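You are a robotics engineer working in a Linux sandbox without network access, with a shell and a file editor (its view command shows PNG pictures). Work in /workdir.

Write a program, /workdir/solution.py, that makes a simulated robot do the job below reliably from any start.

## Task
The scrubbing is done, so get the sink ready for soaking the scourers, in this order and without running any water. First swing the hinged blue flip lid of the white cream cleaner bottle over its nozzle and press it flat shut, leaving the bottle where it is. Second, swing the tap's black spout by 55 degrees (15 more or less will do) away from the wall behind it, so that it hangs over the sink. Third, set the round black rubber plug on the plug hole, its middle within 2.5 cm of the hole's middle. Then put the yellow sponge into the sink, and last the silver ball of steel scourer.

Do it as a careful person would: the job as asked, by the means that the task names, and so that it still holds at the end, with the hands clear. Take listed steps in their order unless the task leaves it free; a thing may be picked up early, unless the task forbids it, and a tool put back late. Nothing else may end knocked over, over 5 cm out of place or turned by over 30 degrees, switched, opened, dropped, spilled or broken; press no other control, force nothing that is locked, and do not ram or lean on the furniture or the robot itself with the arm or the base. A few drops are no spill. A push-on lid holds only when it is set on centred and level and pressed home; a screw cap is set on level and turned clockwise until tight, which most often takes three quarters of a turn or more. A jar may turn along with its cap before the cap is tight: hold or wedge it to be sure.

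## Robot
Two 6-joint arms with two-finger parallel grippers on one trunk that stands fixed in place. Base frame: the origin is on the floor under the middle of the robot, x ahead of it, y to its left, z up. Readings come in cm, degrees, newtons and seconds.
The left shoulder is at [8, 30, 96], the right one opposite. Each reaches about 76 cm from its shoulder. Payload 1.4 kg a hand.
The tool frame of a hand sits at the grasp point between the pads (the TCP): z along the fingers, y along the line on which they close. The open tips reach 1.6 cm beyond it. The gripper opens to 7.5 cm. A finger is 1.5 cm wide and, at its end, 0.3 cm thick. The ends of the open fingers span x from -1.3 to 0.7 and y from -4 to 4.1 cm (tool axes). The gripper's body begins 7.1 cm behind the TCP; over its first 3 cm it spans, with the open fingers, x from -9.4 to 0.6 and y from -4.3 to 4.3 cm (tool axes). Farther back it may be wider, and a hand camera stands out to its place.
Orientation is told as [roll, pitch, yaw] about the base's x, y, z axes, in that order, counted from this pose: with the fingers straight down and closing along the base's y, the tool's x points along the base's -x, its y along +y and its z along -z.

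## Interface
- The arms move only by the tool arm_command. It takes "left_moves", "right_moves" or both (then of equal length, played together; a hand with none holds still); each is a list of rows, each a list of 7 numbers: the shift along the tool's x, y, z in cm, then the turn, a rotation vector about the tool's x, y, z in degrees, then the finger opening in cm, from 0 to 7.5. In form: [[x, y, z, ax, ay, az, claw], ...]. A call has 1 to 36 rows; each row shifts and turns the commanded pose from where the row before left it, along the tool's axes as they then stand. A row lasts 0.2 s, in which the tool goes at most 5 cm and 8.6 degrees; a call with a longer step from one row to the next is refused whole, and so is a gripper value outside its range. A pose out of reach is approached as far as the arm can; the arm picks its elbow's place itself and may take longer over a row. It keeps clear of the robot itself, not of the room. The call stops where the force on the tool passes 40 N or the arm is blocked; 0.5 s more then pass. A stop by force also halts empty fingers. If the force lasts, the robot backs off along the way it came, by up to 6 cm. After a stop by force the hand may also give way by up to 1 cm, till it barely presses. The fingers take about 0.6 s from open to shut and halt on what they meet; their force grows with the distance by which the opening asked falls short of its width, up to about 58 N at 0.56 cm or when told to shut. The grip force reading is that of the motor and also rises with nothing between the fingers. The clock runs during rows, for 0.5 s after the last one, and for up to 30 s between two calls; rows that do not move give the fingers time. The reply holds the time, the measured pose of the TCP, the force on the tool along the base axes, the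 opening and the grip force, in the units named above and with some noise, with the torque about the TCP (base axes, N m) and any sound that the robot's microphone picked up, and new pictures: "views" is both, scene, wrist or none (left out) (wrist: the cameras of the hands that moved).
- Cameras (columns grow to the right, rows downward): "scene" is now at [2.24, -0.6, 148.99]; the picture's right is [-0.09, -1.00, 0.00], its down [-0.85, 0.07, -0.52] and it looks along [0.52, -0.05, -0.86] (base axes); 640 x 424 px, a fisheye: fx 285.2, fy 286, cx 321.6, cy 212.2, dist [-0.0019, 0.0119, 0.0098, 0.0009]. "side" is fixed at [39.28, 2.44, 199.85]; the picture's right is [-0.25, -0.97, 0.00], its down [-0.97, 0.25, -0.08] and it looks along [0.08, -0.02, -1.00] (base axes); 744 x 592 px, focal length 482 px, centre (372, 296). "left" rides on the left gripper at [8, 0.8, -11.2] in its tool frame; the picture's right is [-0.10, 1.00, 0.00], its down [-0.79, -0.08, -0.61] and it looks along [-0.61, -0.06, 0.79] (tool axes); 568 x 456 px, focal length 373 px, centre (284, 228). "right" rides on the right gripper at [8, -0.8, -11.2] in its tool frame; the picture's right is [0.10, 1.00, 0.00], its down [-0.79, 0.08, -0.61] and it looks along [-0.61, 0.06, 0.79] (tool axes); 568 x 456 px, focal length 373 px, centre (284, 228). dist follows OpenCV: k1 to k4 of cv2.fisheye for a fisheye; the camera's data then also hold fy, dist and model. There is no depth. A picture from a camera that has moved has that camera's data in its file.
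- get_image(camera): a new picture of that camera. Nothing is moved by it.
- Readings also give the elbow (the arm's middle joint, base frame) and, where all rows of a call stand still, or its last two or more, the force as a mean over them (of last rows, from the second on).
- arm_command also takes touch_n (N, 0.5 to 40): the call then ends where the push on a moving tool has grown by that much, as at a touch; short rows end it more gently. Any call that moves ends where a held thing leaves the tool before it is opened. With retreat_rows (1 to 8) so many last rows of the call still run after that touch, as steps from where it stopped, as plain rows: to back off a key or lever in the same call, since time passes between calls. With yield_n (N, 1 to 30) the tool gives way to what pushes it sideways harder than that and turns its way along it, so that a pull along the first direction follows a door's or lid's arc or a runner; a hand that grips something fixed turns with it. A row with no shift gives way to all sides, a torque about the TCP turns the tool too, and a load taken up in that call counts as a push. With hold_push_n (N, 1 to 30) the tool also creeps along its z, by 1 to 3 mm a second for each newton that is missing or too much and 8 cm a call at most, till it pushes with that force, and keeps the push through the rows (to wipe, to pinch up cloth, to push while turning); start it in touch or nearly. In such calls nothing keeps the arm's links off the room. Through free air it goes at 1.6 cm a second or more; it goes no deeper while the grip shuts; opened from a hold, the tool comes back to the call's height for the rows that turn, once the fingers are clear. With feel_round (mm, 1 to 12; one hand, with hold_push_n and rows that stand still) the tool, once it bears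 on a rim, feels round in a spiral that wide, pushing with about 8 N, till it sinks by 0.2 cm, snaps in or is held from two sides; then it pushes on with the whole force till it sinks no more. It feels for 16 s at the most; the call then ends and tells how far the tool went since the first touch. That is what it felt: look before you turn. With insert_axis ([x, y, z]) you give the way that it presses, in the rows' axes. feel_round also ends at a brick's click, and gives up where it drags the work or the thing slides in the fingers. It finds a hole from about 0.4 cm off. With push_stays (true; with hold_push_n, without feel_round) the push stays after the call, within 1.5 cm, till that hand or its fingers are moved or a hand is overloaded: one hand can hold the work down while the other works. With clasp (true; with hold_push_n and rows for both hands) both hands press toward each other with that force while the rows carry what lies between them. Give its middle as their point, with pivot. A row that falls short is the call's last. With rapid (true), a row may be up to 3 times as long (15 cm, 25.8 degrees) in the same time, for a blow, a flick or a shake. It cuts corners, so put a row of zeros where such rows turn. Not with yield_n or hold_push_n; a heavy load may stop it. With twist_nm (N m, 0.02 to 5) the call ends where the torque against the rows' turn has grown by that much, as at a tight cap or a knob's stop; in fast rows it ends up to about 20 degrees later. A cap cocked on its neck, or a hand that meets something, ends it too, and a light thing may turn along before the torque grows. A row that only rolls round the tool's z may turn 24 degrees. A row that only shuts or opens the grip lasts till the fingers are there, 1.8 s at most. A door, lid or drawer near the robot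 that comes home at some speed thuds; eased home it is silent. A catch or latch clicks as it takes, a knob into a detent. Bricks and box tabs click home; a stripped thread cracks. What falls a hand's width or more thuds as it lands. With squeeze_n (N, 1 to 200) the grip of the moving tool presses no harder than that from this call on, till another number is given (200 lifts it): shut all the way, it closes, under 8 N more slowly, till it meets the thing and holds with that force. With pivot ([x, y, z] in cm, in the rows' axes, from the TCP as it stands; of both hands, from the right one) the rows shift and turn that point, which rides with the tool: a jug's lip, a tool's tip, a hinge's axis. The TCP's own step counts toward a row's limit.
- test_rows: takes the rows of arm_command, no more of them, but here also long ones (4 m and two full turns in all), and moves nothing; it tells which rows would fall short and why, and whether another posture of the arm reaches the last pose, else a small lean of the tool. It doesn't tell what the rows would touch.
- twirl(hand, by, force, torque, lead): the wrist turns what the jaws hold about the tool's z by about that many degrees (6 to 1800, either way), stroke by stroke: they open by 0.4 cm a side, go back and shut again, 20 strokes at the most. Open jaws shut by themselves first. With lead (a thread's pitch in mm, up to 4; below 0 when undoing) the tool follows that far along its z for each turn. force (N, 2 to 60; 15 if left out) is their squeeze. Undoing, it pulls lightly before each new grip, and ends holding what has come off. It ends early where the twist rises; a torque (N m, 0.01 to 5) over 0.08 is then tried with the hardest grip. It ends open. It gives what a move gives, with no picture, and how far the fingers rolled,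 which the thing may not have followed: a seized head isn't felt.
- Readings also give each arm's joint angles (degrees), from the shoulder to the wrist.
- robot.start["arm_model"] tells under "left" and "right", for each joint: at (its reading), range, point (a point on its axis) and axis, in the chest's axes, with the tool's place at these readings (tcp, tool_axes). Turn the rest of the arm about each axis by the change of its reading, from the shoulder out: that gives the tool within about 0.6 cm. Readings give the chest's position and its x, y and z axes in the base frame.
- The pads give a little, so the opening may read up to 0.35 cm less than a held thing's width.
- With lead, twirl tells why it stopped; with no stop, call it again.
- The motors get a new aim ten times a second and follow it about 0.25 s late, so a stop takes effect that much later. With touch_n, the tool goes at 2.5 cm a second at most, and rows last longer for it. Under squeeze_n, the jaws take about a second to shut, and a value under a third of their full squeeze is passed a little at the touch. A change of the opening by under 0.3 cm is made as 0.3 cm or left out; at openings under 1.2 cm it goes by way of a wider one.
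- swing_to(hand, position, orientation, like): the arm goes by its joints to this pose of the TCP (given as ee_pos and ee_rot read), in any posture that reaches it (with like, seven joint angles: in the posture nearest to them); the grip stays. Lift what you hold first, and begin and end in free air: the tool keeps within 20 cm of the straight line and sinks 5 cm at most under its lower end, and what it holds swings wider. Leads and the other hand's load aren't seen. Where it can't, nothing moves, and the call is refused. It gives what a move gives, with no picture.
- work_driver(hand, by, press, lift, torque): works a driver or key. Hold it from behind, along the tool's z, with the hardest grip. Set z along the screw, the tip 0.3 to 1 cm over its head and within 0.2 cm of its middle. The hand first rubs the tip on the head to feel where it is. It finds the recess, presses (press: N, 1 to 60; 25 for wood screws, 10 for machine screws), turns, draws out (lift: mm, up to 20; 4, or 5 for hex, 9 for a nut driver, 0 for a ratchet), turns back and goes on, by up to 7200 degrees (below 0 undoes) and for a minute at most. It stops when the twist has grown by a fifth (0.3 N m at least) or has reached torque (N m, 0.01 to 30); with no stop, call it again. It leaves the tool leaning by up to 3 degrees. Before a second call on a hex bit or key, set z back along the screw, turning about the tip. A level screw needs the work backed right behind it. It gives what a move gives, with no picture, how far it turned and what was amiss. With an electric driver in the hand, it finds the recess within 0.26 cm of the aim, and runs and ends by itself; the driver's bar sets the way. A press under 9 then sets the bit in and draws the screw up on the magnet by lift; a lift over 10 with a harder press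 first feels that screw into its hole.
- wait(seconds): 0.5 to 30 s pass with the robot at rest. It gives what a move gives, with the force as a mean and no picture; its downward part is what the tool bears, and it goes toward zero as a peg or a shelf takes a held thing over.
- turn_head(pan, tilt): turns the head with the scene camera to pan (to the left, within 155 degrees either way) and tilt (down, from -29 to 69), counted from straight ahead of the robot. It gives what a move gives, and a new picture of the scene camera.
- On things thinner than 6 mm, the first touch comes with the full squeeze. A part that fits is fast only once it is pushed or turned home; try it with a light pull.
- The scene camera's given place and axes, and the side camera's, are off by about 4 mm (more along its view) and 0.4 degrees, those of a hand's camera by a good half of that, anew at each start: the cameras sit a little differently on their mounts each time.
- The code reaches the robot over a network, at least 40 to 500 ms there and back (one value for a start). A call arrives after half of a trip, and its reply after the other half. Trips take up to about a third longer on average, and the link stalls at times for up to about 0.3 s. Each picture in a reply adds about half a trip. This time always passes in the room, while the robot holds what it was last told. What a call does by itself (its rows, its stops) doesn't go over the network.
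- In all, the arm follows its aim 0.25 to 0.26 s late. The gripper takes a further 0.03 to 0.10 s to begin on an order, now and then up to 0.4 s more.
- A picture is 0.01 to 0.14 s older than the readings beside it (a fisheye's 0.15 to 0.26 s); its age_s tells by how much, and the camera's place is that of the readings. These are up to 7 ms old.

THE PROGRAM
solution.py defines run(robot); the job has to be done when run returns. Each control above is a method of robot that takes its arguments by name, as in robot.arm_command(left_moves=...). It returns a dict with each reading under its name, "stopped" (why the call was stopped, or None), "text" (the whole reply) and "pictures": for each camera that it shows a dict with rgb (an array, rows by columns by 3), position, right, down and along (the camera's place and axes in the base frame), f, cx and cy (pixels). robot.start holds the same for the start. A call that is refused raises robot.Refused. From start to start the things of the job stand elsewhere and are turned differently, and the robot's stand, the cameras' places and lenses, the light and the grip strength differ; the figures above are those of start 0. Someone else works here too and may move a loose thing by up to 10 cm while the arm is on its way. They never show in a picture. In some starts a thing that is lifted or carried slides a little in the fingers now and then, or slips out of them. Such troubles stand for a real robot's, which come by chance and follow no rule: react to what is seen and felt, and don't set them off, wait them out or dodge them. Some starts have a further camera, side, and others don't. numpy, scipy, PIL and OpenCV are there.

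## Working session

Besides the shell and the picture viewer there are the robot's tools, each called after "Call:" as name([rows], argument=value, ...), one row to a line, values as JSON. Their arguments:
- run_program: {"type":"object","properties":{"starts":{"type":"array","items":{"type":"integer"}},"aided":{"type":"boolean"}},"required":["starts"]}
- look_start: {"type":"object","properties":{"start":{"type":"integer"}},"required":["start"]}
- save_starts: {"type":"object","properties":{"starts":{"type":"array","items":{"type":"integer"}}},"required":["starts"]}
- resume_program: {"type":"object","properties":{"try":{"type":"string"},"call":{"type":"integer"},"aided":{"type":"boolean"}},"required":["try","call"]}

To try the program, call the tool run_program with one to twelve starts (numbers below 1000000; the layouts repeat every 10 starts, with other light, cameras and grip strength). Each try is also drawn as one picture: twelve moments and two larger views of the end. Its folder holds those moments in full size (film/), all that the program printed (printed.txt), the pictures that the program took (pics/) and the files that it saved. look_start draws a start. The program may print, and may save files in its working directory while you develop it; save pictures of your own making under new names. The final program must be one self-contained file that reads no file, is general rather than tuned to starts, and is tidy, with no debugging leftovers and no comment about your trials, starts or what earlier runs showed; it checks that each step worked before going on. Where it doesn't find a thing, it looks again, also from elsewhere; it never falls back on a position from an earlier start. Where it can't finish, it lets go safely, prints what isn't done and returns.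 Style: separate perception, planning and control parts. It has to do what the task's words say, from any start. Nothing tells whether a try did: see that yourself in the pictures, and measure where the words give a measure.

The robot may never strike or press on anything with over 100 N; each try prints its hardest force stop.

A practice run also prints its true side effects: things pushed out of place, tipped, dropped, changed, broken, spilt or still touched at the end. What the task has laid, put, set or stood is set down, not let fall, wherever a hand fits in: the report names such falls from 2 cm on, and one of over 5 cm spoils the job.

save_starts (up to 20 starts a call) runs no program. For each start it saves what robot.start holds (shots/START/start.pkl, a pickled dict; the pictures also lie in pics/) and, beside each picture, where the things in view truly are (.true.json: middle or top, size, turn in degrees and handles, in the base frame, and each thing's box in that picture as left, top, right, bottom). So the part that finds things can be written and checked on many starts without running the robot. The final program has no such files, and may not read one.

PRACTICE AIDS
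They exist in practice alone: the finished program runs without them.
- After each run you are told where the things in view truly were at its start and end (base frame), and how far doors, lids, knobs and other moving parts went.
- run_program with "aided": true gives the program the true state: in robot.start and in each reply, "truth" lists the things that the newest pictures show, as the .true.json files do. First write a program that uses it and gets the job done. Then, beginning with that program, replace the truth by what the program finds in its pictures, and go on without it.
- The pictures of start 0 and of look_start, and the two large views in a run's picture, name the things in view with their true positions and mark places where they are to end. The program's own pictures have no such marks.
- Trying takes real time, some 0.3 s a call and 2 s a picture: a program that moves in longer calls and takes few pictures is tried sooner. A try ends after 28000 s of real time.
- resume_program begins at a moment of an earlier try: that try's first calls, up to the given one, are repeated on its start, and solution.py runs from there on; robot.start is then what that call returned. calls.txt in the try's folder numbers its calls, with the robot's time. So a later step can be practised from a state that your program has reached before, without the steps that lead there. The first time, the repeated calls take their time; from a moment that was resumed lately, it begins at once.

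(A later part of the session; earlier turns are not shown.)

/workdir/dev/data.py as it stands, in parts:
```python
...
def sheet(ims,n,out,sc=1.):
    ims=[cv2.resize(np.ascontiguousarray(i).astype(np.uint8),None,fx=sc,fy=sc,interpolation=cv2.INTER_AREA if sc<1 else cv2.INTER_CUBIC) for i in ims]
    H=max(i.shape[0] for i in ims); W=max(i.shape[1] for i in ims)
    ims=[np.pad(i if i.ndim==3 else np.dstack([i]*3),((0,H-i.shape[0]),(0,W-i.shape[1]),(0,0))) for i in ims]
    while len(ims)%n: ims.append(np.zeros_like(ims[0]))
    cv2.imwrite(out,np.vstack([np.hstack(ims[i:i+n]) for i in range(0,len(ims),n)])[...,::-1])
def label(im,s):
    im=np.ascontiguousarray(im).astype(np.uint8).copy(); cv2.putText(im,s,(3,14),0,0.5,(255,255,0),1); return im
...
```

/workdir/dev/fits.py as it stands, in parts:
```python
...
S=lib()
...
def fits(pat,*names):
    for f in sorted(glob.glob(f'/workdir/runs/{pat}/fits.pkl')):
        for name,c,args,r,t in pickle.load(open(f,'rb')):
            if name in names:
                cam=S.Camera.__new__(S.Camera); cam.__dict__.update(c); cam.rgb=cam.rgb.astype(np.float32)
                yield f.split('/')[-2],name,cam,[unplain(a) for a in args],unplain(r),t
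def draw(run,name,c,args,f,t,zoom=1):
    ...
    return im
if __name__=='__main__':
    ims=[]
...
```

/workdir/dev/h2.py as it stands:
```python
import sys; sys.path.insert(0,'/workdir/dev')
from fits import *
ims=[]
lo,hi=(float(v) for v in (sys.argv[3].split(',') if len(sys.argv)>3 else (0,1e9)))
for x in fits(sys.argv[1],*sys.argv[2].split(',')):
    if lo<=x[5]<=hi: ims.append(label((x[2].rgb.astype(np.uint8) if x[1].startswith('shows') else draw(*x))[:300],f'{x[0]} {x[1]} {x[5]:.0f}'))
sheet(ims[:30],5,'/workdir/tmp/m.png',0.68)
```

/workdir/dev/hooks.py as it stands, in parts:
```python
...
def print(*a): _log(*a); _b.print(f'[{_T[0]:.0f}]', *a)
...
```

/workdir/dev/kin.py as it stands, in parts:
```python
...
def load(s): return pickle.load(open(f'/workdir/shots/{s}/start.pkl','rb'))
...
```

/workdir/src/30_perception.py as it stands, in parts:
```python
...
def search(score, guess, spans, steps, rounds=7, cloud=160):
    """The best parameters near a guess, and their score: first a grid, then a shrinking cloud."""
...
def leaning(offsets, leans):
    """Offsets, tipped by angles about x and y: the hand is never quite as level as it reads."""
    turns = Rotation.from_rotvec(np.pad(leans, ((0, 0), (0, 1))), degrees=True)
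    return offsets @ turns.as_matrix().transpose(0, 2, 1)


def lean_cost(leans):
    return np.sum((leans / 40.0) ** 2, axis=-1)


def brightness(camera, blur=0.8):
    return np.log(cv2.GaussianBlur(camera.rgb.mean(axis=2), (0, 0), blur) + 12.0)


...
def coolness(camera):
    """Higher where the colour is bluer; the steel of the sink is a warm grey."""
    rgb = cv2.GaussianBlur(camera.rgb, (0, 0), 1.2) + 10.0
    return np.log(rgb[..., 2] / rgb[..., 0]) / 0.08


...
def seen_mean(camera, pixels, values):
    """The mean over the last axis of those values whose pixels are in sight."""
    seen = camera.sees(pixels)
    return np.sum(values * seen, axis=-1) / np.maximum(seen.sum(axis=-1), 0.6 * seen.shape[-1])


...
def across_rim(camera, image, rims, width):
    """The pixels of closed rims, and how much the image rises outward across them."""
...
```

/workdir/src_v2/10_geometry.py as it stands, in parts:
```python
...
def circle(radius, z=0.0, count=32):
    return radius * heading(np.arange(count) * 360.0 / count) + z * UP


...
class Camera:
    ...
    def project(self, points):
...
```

View /workdir/tmp/m.png

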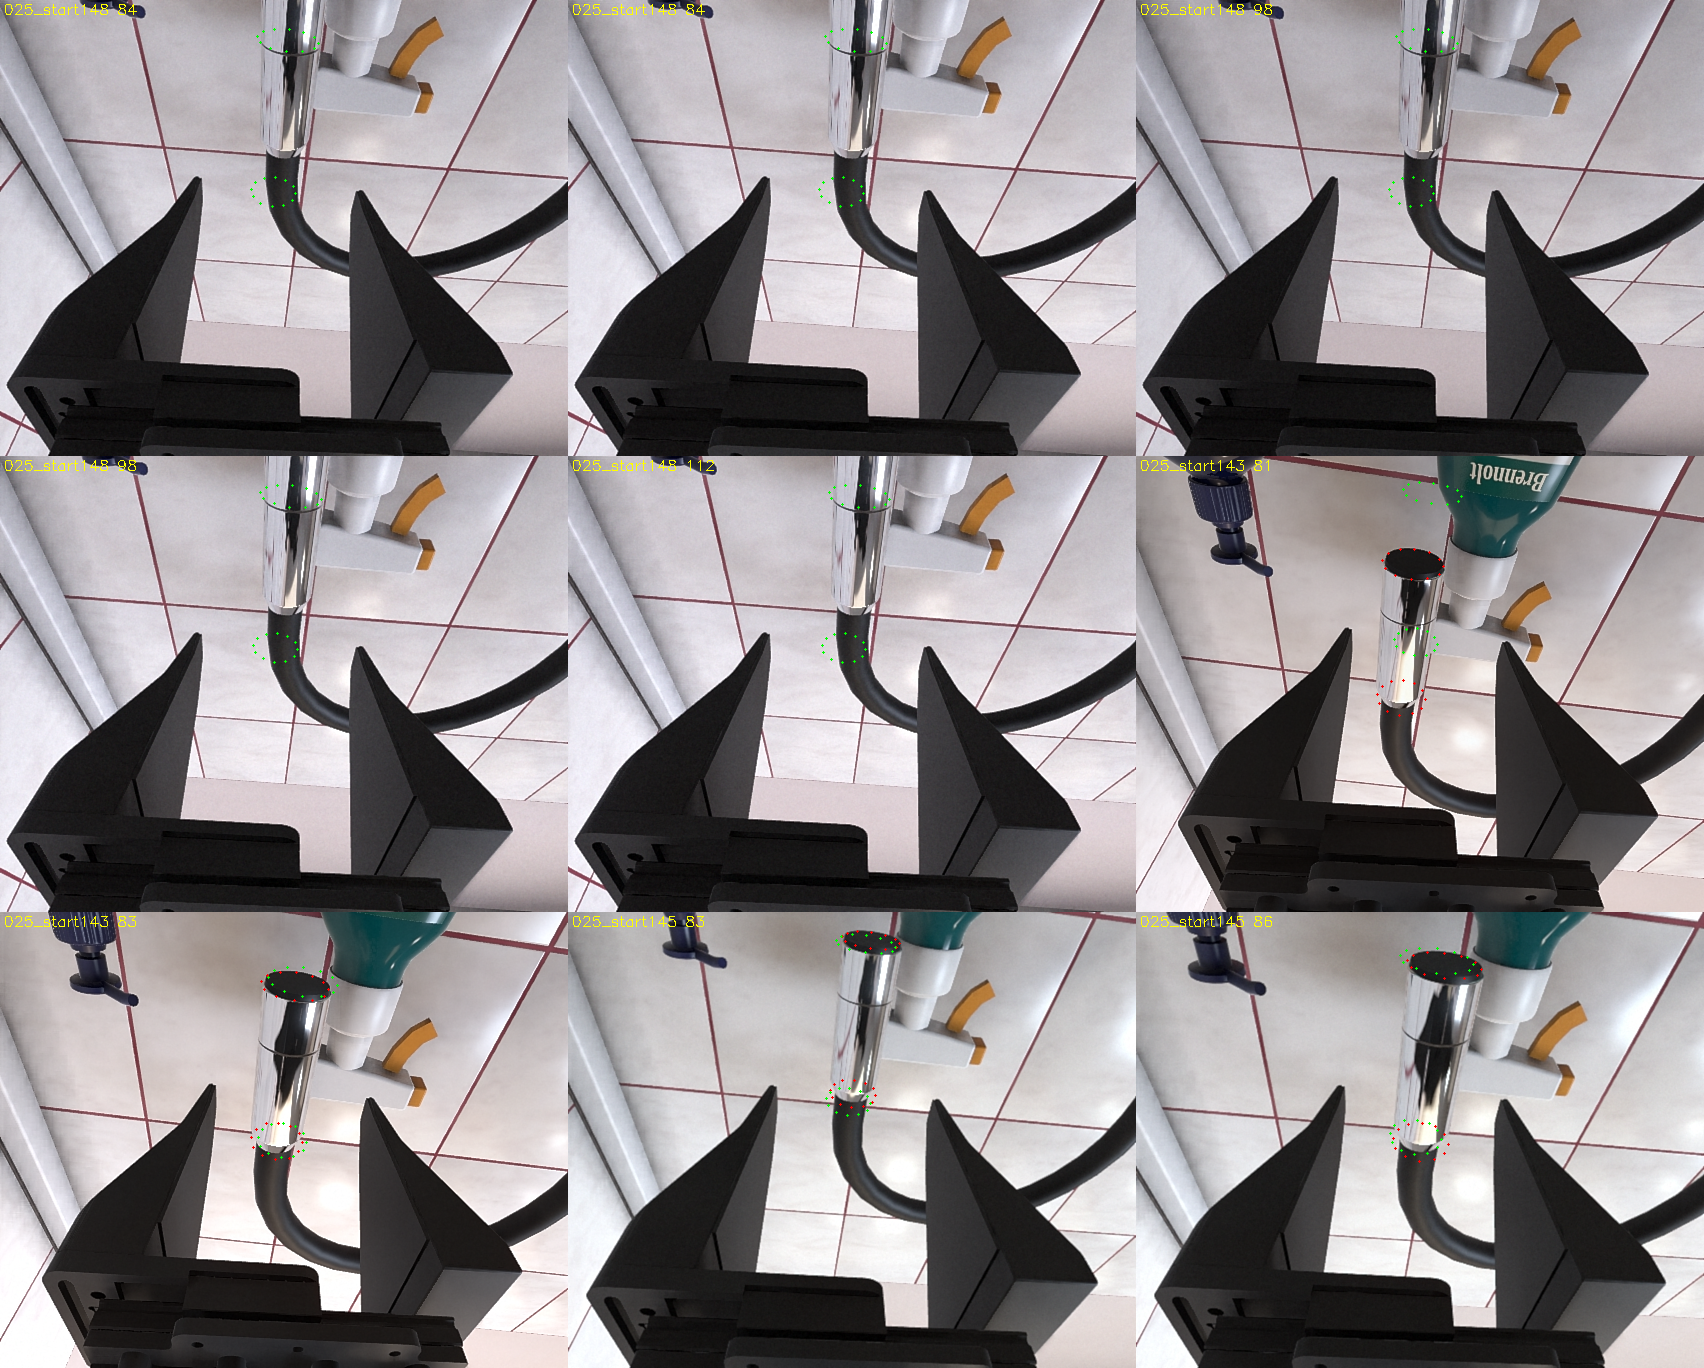

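```bash
cd /workdir; for s in 141 143 144; do grep "find_plug\|fit_plug\|anew" runs/025_start$s/log.txt | sed -n 3,9p | cut -c1-110; echo; done; grep -B12 -A3 "no firm hold" runs/025_start143/log.txt | cut -c1-190; python dev/h2.py '025_start143' fit_scourer
```

```text
  [119] find_plug -> [47.77 18.56 86.  ] yaw 0 q=[]
  [132] fit_plug -> [46.66 17.37 86.26] yaw 0 q=[0.75, 0.55]
  [135] fit_plug -> [47.05 17.62 86.19] yaw 0 q=[0.68, 0.5]
  [137] fit_plug -> [47.07 17.37 86.31] yaw 0 q=[0.74, 0.54]
  [166] fit_plug -> None q=[0.52, 0.29]
  [166] fit_plug -> None q=[0.49, 0.3]
Starting the step anew: the hand's camera doesn't show the plug where it was

  [118] find_plug -> [48.33 -1.69 86.  ] yaw 0 q=[]
  [128] fit_plug -> [47.65 -0.43 87.06] yaw 0 q=[0.75, 0.59]
  [131] fit_plug -> [47.59 -0.4  87.02] yaw 0 q=[0.78, 0.58]
  [134] fit_plug -> [47.28 -0.71 87.12] yaw 0 q=[0.69, 0.54]
  [161] fit_plug -> None q=[0.49, 0.28]
  [161] fit_plug -> None q=[0.48, 0.26]
Starting the step anew: the hand's camera doesn't show the plug where it was

  [130] find_plug -> [48.25 10.22 86.  ] yaw 0 q=[]
  [143] fit_plug -> [48.36 10.46 86.52] yaw 0 q=[0.78, 0.64]
  [147] fit_plug -> [48.58 10.3  86.49] yaw 0 q=[0.82, 0.65]
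  [150] fit_plug -> [48.31 10.18 86.62] yaw 0 q=[0.85, 0.7]
  [181] fit_plug -> None q=[0.42, 0.25]
  [181] fit_plug -> None q=[0.43, 0.28]
Starting the step anew: the hand's camera doesn't show the plug where it was

  [235] find_sponge -> [ 72.42 -18.34  72.7 ] yaw 30 F q=[0.83, 0.84]
  [235] find_scourer -> [42.89  5.48 86.  ] yaw 0 q=[]
  [235] plan_place -> (array([ 69.22, -36.78,  72.3 ]), -6.102409629215208, 40) q=[]
  [235] plan_transfer -> Grasp(side='right', yaw=43.90606008653801, tilt=39) q=[]
[247] right [39.8   2.59 94.24 43.54 38.9 ] short [ 0.16  0.06 -0.28] gap 7.49 grip 0.0 F [-5.8, -7.1, -1.5]  
  [247] fit_scourer -> [43.33  7.42 86.83] yaw 0 q=[1.65, 1.36]
[250] right [41.07  5.34 90.33 44.09 39.2 ] short [ 0.03 -0.07 -0.3 ] gap 7.49 grip 0.2 F [-3.1, -4.1, 0.5]  
  [250] fit_scourer -> [43.15  7.57 86.88] yaw 0 q=[1.36, 1.04]
[252] right [42.86  7.17 89.55 43.99 39.  ] short [ 0.07  0.19 -0.17] gap 7.49 grip 0.1 F [-3.3, -4.5, -0.7]  
  [252] fit_scourer -> [43.23  7.48 86.38] yaw 0 q=[0.93, 0.7]
[259] right [43.11  7.5  89.96 43.86 39.7 ] short [-0.18 -0.14 -0.58] gap 0.0 grip 43.7 F [0.5, -0.4, 0.2] stopped in row 1 (right hand): the held thing left the tool; the commanded pose is 
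[260] right [43.11  7.49 89.95 43.79 39.6 ] short [0.   0.01 0.01] gap 0.0 grip 43.4 F [-0.7, -0.5, 0.1]  
Starting the step anew: the fingers have no firm hold of the scourer
[261] right [43.03  7.49 89.94 43.76 39.5 ] short [0.08 0.01 0.02] gap 3.99 grip 0.0 F [0.6, -0.9, -0.2]  
[268] right [ 34.44 -33.95 108.3   -8.22  60.4 ] short [ 0.29 -0.11 -0.3 ] gap 3.99 grip 0.1 F [1.7, -0.5, 3.9]  
  [268] find_plug -> [ 61.68 -28.62  72.3 ] yaw 0 q=[]
```

View /workdir/tmp/m.png

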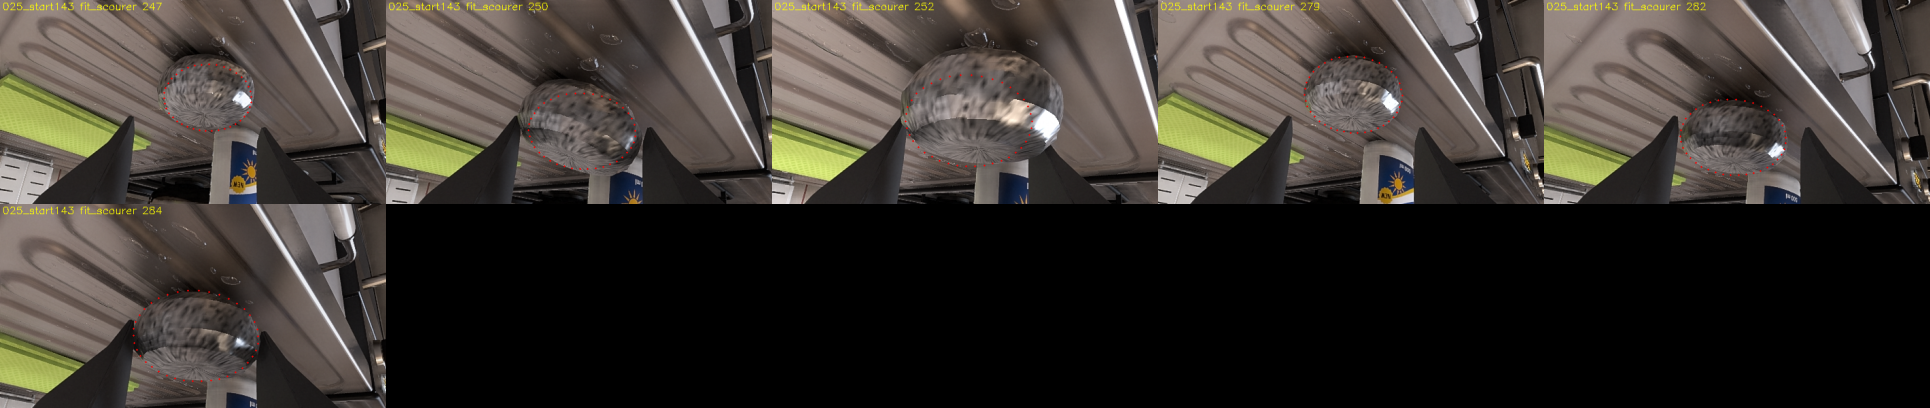

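```bash
cd /workdir; python - <<'EOF'
import sys; sys.path.insert(0,'/workdir/dev')
from fits import *
ims=[]
for x in fits('025*','fit_plug'):
    if x[3][0].base[2]<80:
        c=x[2]; im=draw(*x); p=c.project(x[3][0].base).astype(int); y0=max(p[1]-80,0); w=np.s_[y0:y0+190,p[0]-100:p[0]+100]
        cool=S.coolness(c)
        ims+=[label(im[w],f'{x[0][-3:]} {x[5]:.0f}'),np.clip(128+30*(cool-np.median(cool)),0,255)[w]]
sheet(ims[:24],8,'/workdir/tmp/m.png',1.2)
ims=[]
for x in fits('025*','fit_scourer'):
    c=x[2]; im=draw(*x); p=c.project(x[3][0].base).astype(int); w=np.s_[30:290,140:450]
    ims.append(label(im[w],f'{x[0][-3:]} {x[5]:.0f} {x[4] and x[4].base}'))
sheet(ims[:30],6,'/workdir/tmp/m2.png',1.05)
EOF
```

```text
(no output)
```

View /workdir/tmp/m.png

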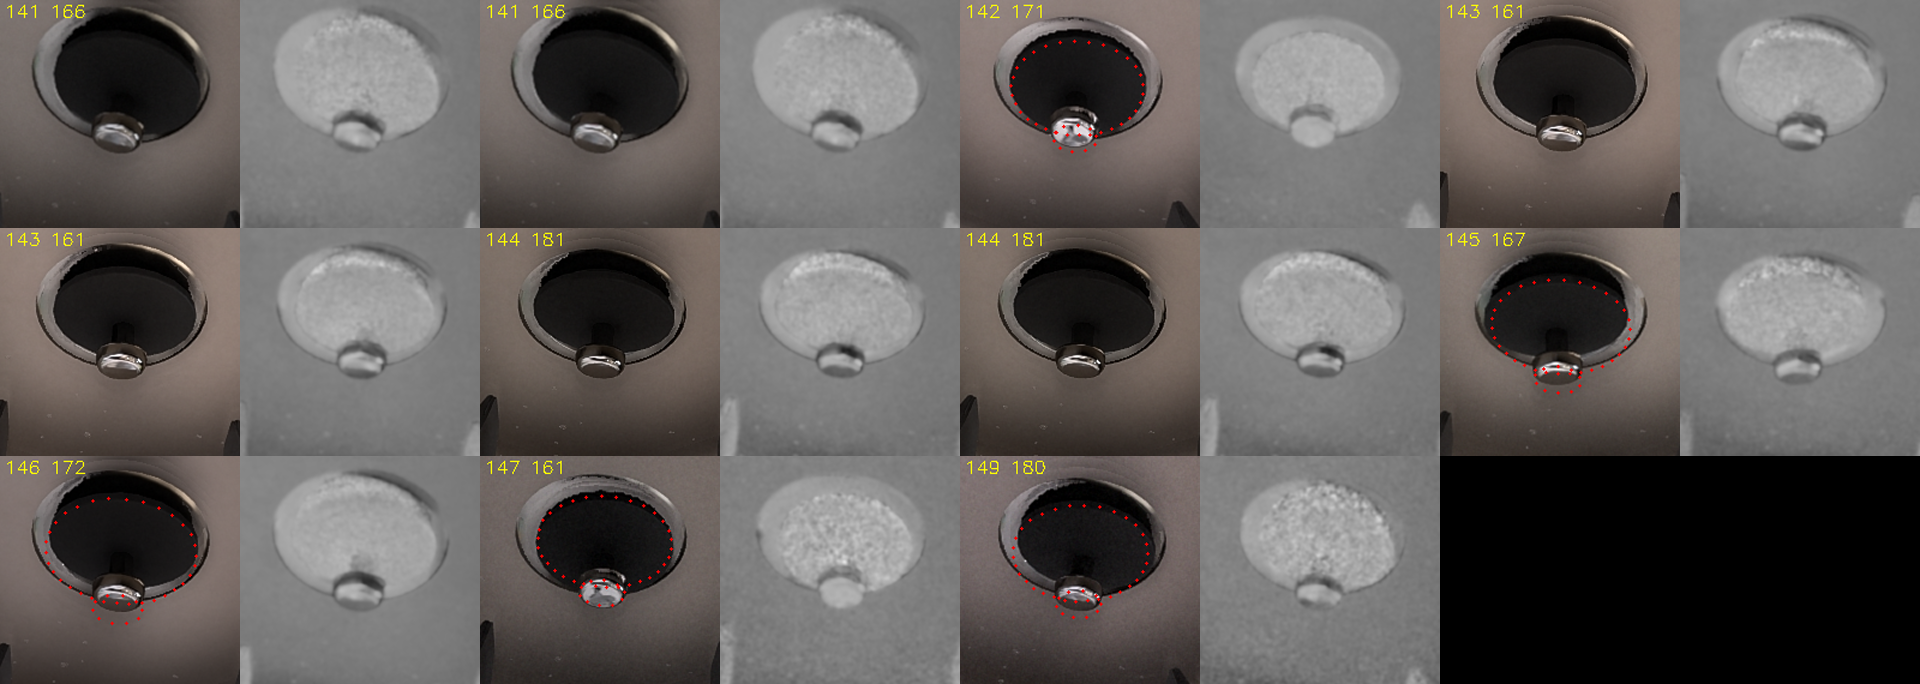

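View /workdir/tmp/m2.png

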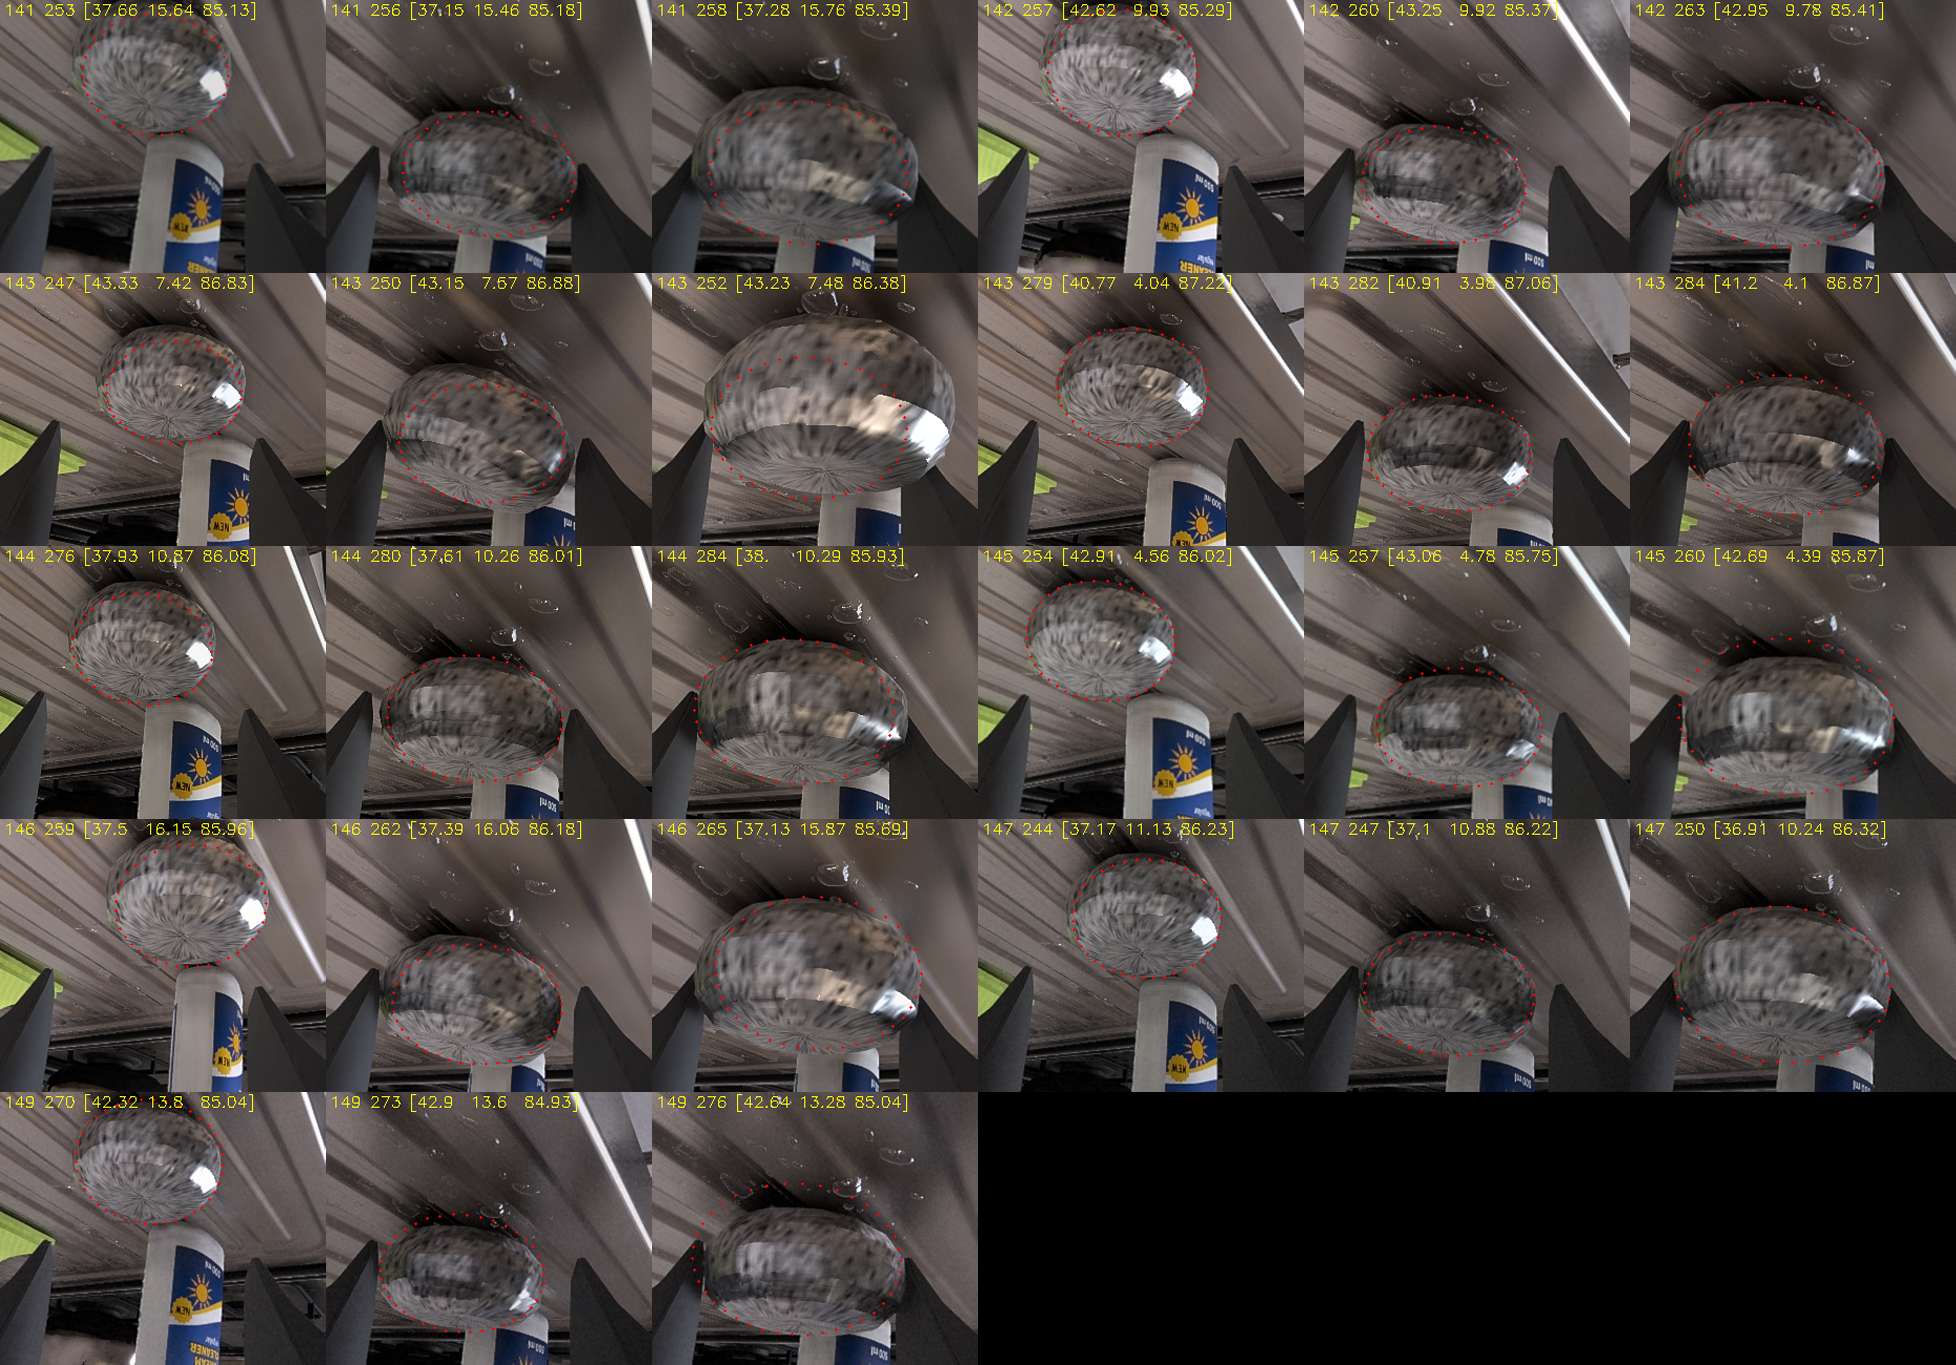

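```bash
cd /workdir; python - <<'EOF'
import json,glob
d=json.load(open(glob.glob('shots/0/pics/*scene.true.json')[0]))
for t in (d if isinstance(d,list) else d.get('things',d)):
    if 'scourer' in str(t) or 'sink plug' in str(t): print(t)
EOF
python - <<'EOF'
import sys; sys.path.insert(0,'/workdir/dev')
from fits import *
ims=[]
X=list(fits('025_start14[35]','fit_scourer'))
for x in [X[0],X[2],X[4],X[6],X[7],X[8]]:
    c=x[2]; p=c.project(x[3][0].base+[0,0,1.7]).astype(int); y0=max(p[1]-115,0); w=np.s_[y0:y0+220,p[0]-130:p[0]+150]
    print(x[0],x[5],c.position,x[4].base,c.focal)
    ims.append(np.clip(255*(c.rgb/200)**.7,0,255)[w])
sheet(ims,3,'/workdir/tmp/m.png',2.2)
EOF
```

```text
{'name': 'sink plug', 'centre': [40.7, 0.8, 87.5], 'size': [5.8, 5.8, 3.1], 'yaw': -100.0, 'tilt': 0, 'foot_top_z': [86.0, 89.1], 'handles': [[40.7, 0.8, 88.7]], 'box': [290, 199, 313, 219]}
{'name': 'steel scourer', 'centre': [37.5, 9.5, 87.7], 'corners': [[41.1, 9.5, 87.7], [37.5, 13.1, 87.7], [34.0, 9.5, 87.8], [37.5, 5.9, 87.7]], 'top_z': 89.4, 'box': [253, 207, 281, 235]}
025_start143 246.6 [30.67 -7.43 98.01] [43.33  7.42 86.83] [373.1 373.1]
025_start143 252.3 [33.79 -2.93 93.29] [43.23  7.48 86.38] [373.1 373.1]
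025_start143 282.1 [29.46 -8.07 94.78] [40.91  3.98 87.06] [373.1 373.1]
025_start145 253.7 [30.24 -6.94 98.24] [42.91  4.56 86.02] [373.1 373.1]
025_start145 257.2 [32.15 -7.42 93.33] [43.06  4.78 85.75] [373.1 373.1]
025_start145 260.0 [34.31 -5.18 92.44] [42.69  4.39 85.87] [373.1 373.1]
```

View /workdir/tmp/m.png

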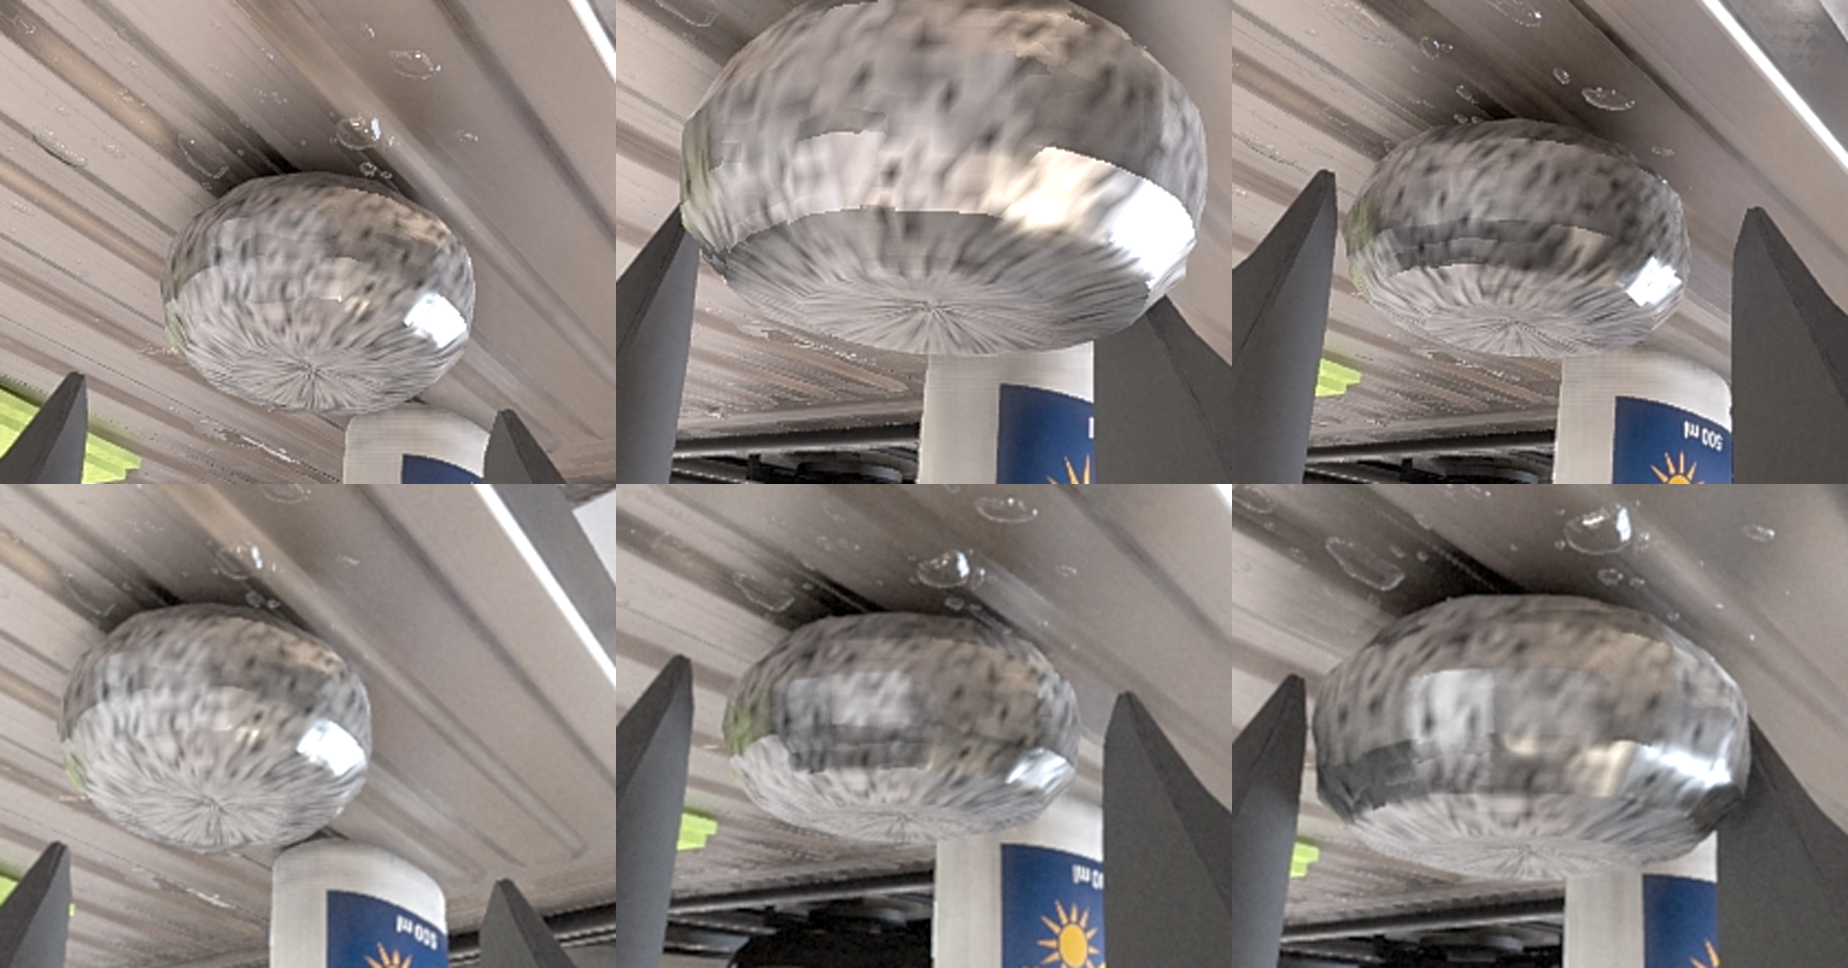

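```bash
cd /workdir; cat > dev/s1.py <<'EOF'
import sys; sys.path.insert(0,'/workdir/dev')
from fits import *
from collections import defaultdict
def rims(cam,mid,R,H,p,count=72,scale=1.):
    eye=cam.position-mid; far=np.linalg.norm(eye,axis=-1,keepdims=True); t=eye/far
    side=np.cross(t,S.UP+[1e-3,0,0]); side/=np.linalg.norm(side,axis=-1,keepdims=True)
    ring=S.circle(1.,0,count)[:,:2]@np.stack([side,np.cross(t,side)],axis=-2)
    q=p/(p-1); n=ring; R=R*scale; H=H*scale
    for _ in range(3):
        nr=np.hypot(n[...,0],n[...,1])+1e-9; a,b=R*nr,H*np.abs(n[...,2]); h=(a**q+b**q)**(1/q)
        P=np.concatenate([n[...,:2]*(R*(a/h)**(q-1)/nr)[...,None],(np.sign(n[...,2])*H*(b/h)**(q-1))[...,None]],-1)
        s=(h/far)[...,None]; n=ring*np.sqrt(1-s**2)+t[:,None]*s
    return mid[:,None]+P
def triples(pats):
    out=[]
    for pat in pats:
        cur=[]
        for x in fits(pat,'fit_scourer'):
            if x[3][1]>2: cur=[]
            cur.append(x)
            if len(cur)==3 and all(y[4] is not None for y in cur): out.append(cur)
    return out
def edge_img(c,blur=.7): return S.brightness(c,blur)
if __name__=='__main__':
    T=triples(['022*','024*','025*']); print(len(T))
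    for t in T[::2]:
        ims=[edge_img(x[2]) for x in t]
        def score(tried,width):
            out=np.zeros(len(tried))
            for x,im in zip(t,ims):
                for i,v in enumerate(tried):
                    r=rims(x[2],v[None,:3],v[3],v[4],v[5])
                    r=v[:3]+S.leaning(r[0]-v[:3],v[None,6:8])
                    px,rise=S.across_rim(x[2],im,r,width); out[i]+=S.seen_mean(x[2],px,np.tanh(np.abs(rise)/.2))[0]/3
            return out-S.lean_cost(tried[:,6:])-((tried[:,3]-3.65)/.7)**2
        b=np.array([*(np.mean([x[4].base for x in t],0)+[0,0,1.7]),3.65,2.05,2.6,0,0])
        b,q=S.search(lambda v:score(v,3.),b,[0]*8,[.4,.4,.3,.08,.15,.25,1.5,1.5],rounds=10,cloud=140)
        b,q=S.search(lambda v:score(v,1.5),b,[0]*8,[.15,.15,.1,.05,.08,.15,1.,1.],rounds=10,cloud=140)
        print(t[0][0],b[:3]-[0,0,1.7]-t[1][4].base,b[3:],round(q,2),flush=True)
EOF
python dev/s1.py
```

```text
21
022_start121 [-0.71 -0.95 -0.35] [ 3.61  2.47  2.49 -1.99 -1.87] 0.59
022_start123 [ 0.34  0.32 -0.05] [3.67 2.11 2.54 0.57 0.47] 0.65
022_start125 [ 0.54  0.45 -0.54] [ 3.66  1.63  2.96 -0.1  -0.65] 0.65
022_start127 [-0.36 -0.18  0.05] [ 3.66  2.03  3.08  0.91 -2.19] 0.63
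024_start130 [0.3  0.3  0.19] [ 3.67  2.05  2.41 -0.51 -0.19] 0.65
024_start135 [-0.14 -0.32  0.31] [ 3.65  2.06  2.4  -2.41 -0.94] 0.66
025_start141 [ 0.1  -0.53  0.22] [ 3.64  2.22  2.36 -0.23 -0.03] 0.62
025_start143 [-0.33 -0.62  0.05] [ 3.62  1.86  2.9  -0.73 -2.18] 0.57
025_start144 [0.07 0.04 0.1 ] [ 3.61  2.    2.8   0.05 -1.45] 0.67
025_start146 [-0.2  -0.81  0.02] [ 3.65  2.16  2.55 -0.16  0.82] 0.68
025_start149 [0.46 0.9  0.04] [ 3.63  2.03  2.58 -1.89 -0.98] 0.65
```

```bash
cd /workdir; cat > dev/s2.py <<'EOF'
import sys; sys.path.insert(0,'/workdir/dev')
from s1 import *
from scipy.ndimage import uniform_filter1d
from multiprocessing import Pool
from functools import partial
SH=(3.65,2.05,2.6)
def lrims(c,tried,count=96,scale=1.):
    mid=tried[:,:3]+[0,0,1.7]; r=rims(c,mid,*SH,count=count,scale=scale)
    if tried.shape[1]>3: r=r+np.cross(np.radians(np.pad(tried[:,3:],((0,0),(0,1))))[:,None],r-mid[:,None])
    return r
T=triples(['019*','021*','022*','024*','025*'])
def ref(i):
    t=T[i]; ims=[edge_img(x[2]) for x in t]; cools=[S.coolness(x[2]) for x in t]
    def score(tried,width):
        out=0
        for x,im,cl in zip(t,ims,cools):
            r=lrims(x[2],tried); px,rise=S.across_rim(x[2],im,r,width)
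            e=np.tanh(np.abs(uniform_filter1d(rise,3,mode='wrap'))/.2)-.5*np.tanh(2*S.across_rim(x[2],cl,r,width+1)[1])
            out=out+S.seen_mean(x[2],px,e)/3
        return out-S.lean_cost(tried[:,3:])
    b,q=S.search(partial(score,width=3.),[*t[1][4].base,0,0],[2.4,2.4,1.,0,0],[.2,.2,.2,1.5,1.5])
    return S.search(partial(score,width=1.5),b,[0]*5,[.15,.15,.1,1,1])
if __name__=='__main__':
    with Pool(2) as p: R=p.map(ref,range(len(T)))
    pickle.dump(R,open('/workdir/tmp/sref.pkl','wb')); ims=[]
    for t,(b,q) in zip(T,R):
        print(t[0][0],round(q,2),[np.round(x[4].base-b[:3],1) for x in t])
        for x in t[::2]:
            c=x[2]; im=np.clip(255*(c.rgb/220)**.7,0,255).astype(np.uint8)
            for a in c.project(lrims(c,b[None],48)[0]): cv2.circle(im,tuple(int(round(v)) for v in a),1,(255,0,0),-1)
            p=c.project(b[:3]+[0,0,1.7]).astype(int); y0=max(p[1]-100,0)
            ims.append(label(im[y0:y0+200,p[0]-125:p[0]+125],t[0][0]))
    sheet(ims[-48:],8,'/workdir/tmp/m.png',1.)
EOF
OMP_NUM_THREADS=1 python dev/s2.py
```

```text
019_start110 0.81 [array([-0.7, -0.4, -0. ]), array([-0.3, -0.3, -0.2]), array([-0. , -0.1, -0.1])]
019_start113 0.76 [array([-0.3, -0.3,  0.2]), array([-0.3, -0.2, -0.1]), array([-0.3, -0.3, -0.2])]
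019_start113 0.76 [array([ 0.1, -0.4, -0.3]), array([ 0. , -0.3,  0.5]), array([-0.4, -0.3,  1.1])]
019_start116 0.79 [array([ 0.3,  0.6, -0.3]), array([-0. ,  0.4, -0.2]), array([-0. ,  0.1, -0. ])]
019_start119 0.75 [array([-0.8, -0.7, -0. ]), array([-0.3, -0.6, -0.1]), array([-0.4, -0.8, -0. ])]
022_start121 0.66 [array([0.3, 0.6, 0.2]), array([0.7, 0.9, 0.5]), array([0.2, 0.5, 0. ])]
022_start122 0.79 [array([-0.9, -0.5,  0.2]), array([-0.5, -0.8,  0.1]), array([-0.8, -0.8,  0.2])]
022_start123 0.88 [array([-0.3, -0.4,  0.3]), array([-0.2, -0.3,  0. ]), array([-0.1, -0.3, -0.1])]
022_start124 0.79 [array([ 0.5,  1. , -0.3]), array([ 0.9,  0.7, -0.5]), array([ 1. ,  0.3, -0.4])]
022_start125 0.74 [array([-0.3, -0.5,  0.6]), array([-0.5, -0.4,  0.6]), array([-0.7, -0.5,  0.8])]
022_start126 0.68 [array([-0.2, -0.1, -0. ]), array([ 0. , -0.3, -0.1]), array([-0.2, -0.2,  0.2])]
022_start127 0.76 [array([ 0.7,  0.9, -0.1]), array([ 0.9,  0.7, -0.3]), array([ 0.9,  0.8, -0.4])]
022_start128 0.68 [array([-0.2, -0.2,  0.1]), array([-0.1,  0. , -0.1]), array([-0.3,  0.3,  0.3])]
024_start130 0.77 [array([-0.8, -0.5,  0. ]), array([-0.3, -0.4, -0.1]), array([-0.5, -1. , -0. ])]
024_start132 0.74 [array([ 0.6,  0.9, -0.4]), array([ 0.9,  0.8, -0.2]), array([ 0.6,  0.3, -0.2])]
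024_start135 0.82 [array([-0.3, -0.2,  0.1]), array([ 0. ,  0.2, -0.2]), array([ 0.1,  0.3, -0.1])]
024_start139 0.7 [array([-0.2, -0.1, -0. ]), array([ 0.1, -0.4, -0.2]), array([ 0.1, -0.6, -0.1])]
025_start141 0.76 [array([ 1. ,  1.3, -0.7]), array([ 0.5,  1.1, -0.6]), array([ 0.7,  1.4, -0.4])]
025_start142 0.76 [array([-0.1,  0.6, -0.4]), array([ 0.5,  0.6, -0.3]), array([ 0.2,  0.4, -0.3])]
025_start143 0.68 [array([0.3, 0.2, 0.1]), array([0.1, 0.3, 0.1]), array([ 0.2,  0.2, -0.4])]
025_start143 0.86 [array([-0.3, -0.2,  0.1]), array([-0.1, -0.3, -0.1]), array([ 0.2, -0.2, -0.3])]
025_start144 0.86 [array([ 0.3,  0.7, -0.1]), array([ 0. ,  0.1, -0.1]), array([ 0.4,  0.1, -0.2])]
025_start145 0.82 [array([-0.3, -0.4,  0.2]), array([-0.2, -0.1, -0. ]), array([-0.6, -0.5,  0.1])]
025_start146 0.82 [array([ 0.4,  1. , -0.3]), array([ 0.2,  0.9, -0.1]), array([-0. ,  0.7, -0.6])]
025_start147 0.83 [array([-0. ,  0.2,  0. ]), array([-0.1, -0.1,  0. ]), array([-0.3, -0.7,  0.1])]
025_start149 0.77 [array([-1.1, -0.8,  0.1]), array([-0.5, -1. ,  0. ]), array([-0.8, -1.3,  0.1])]
```

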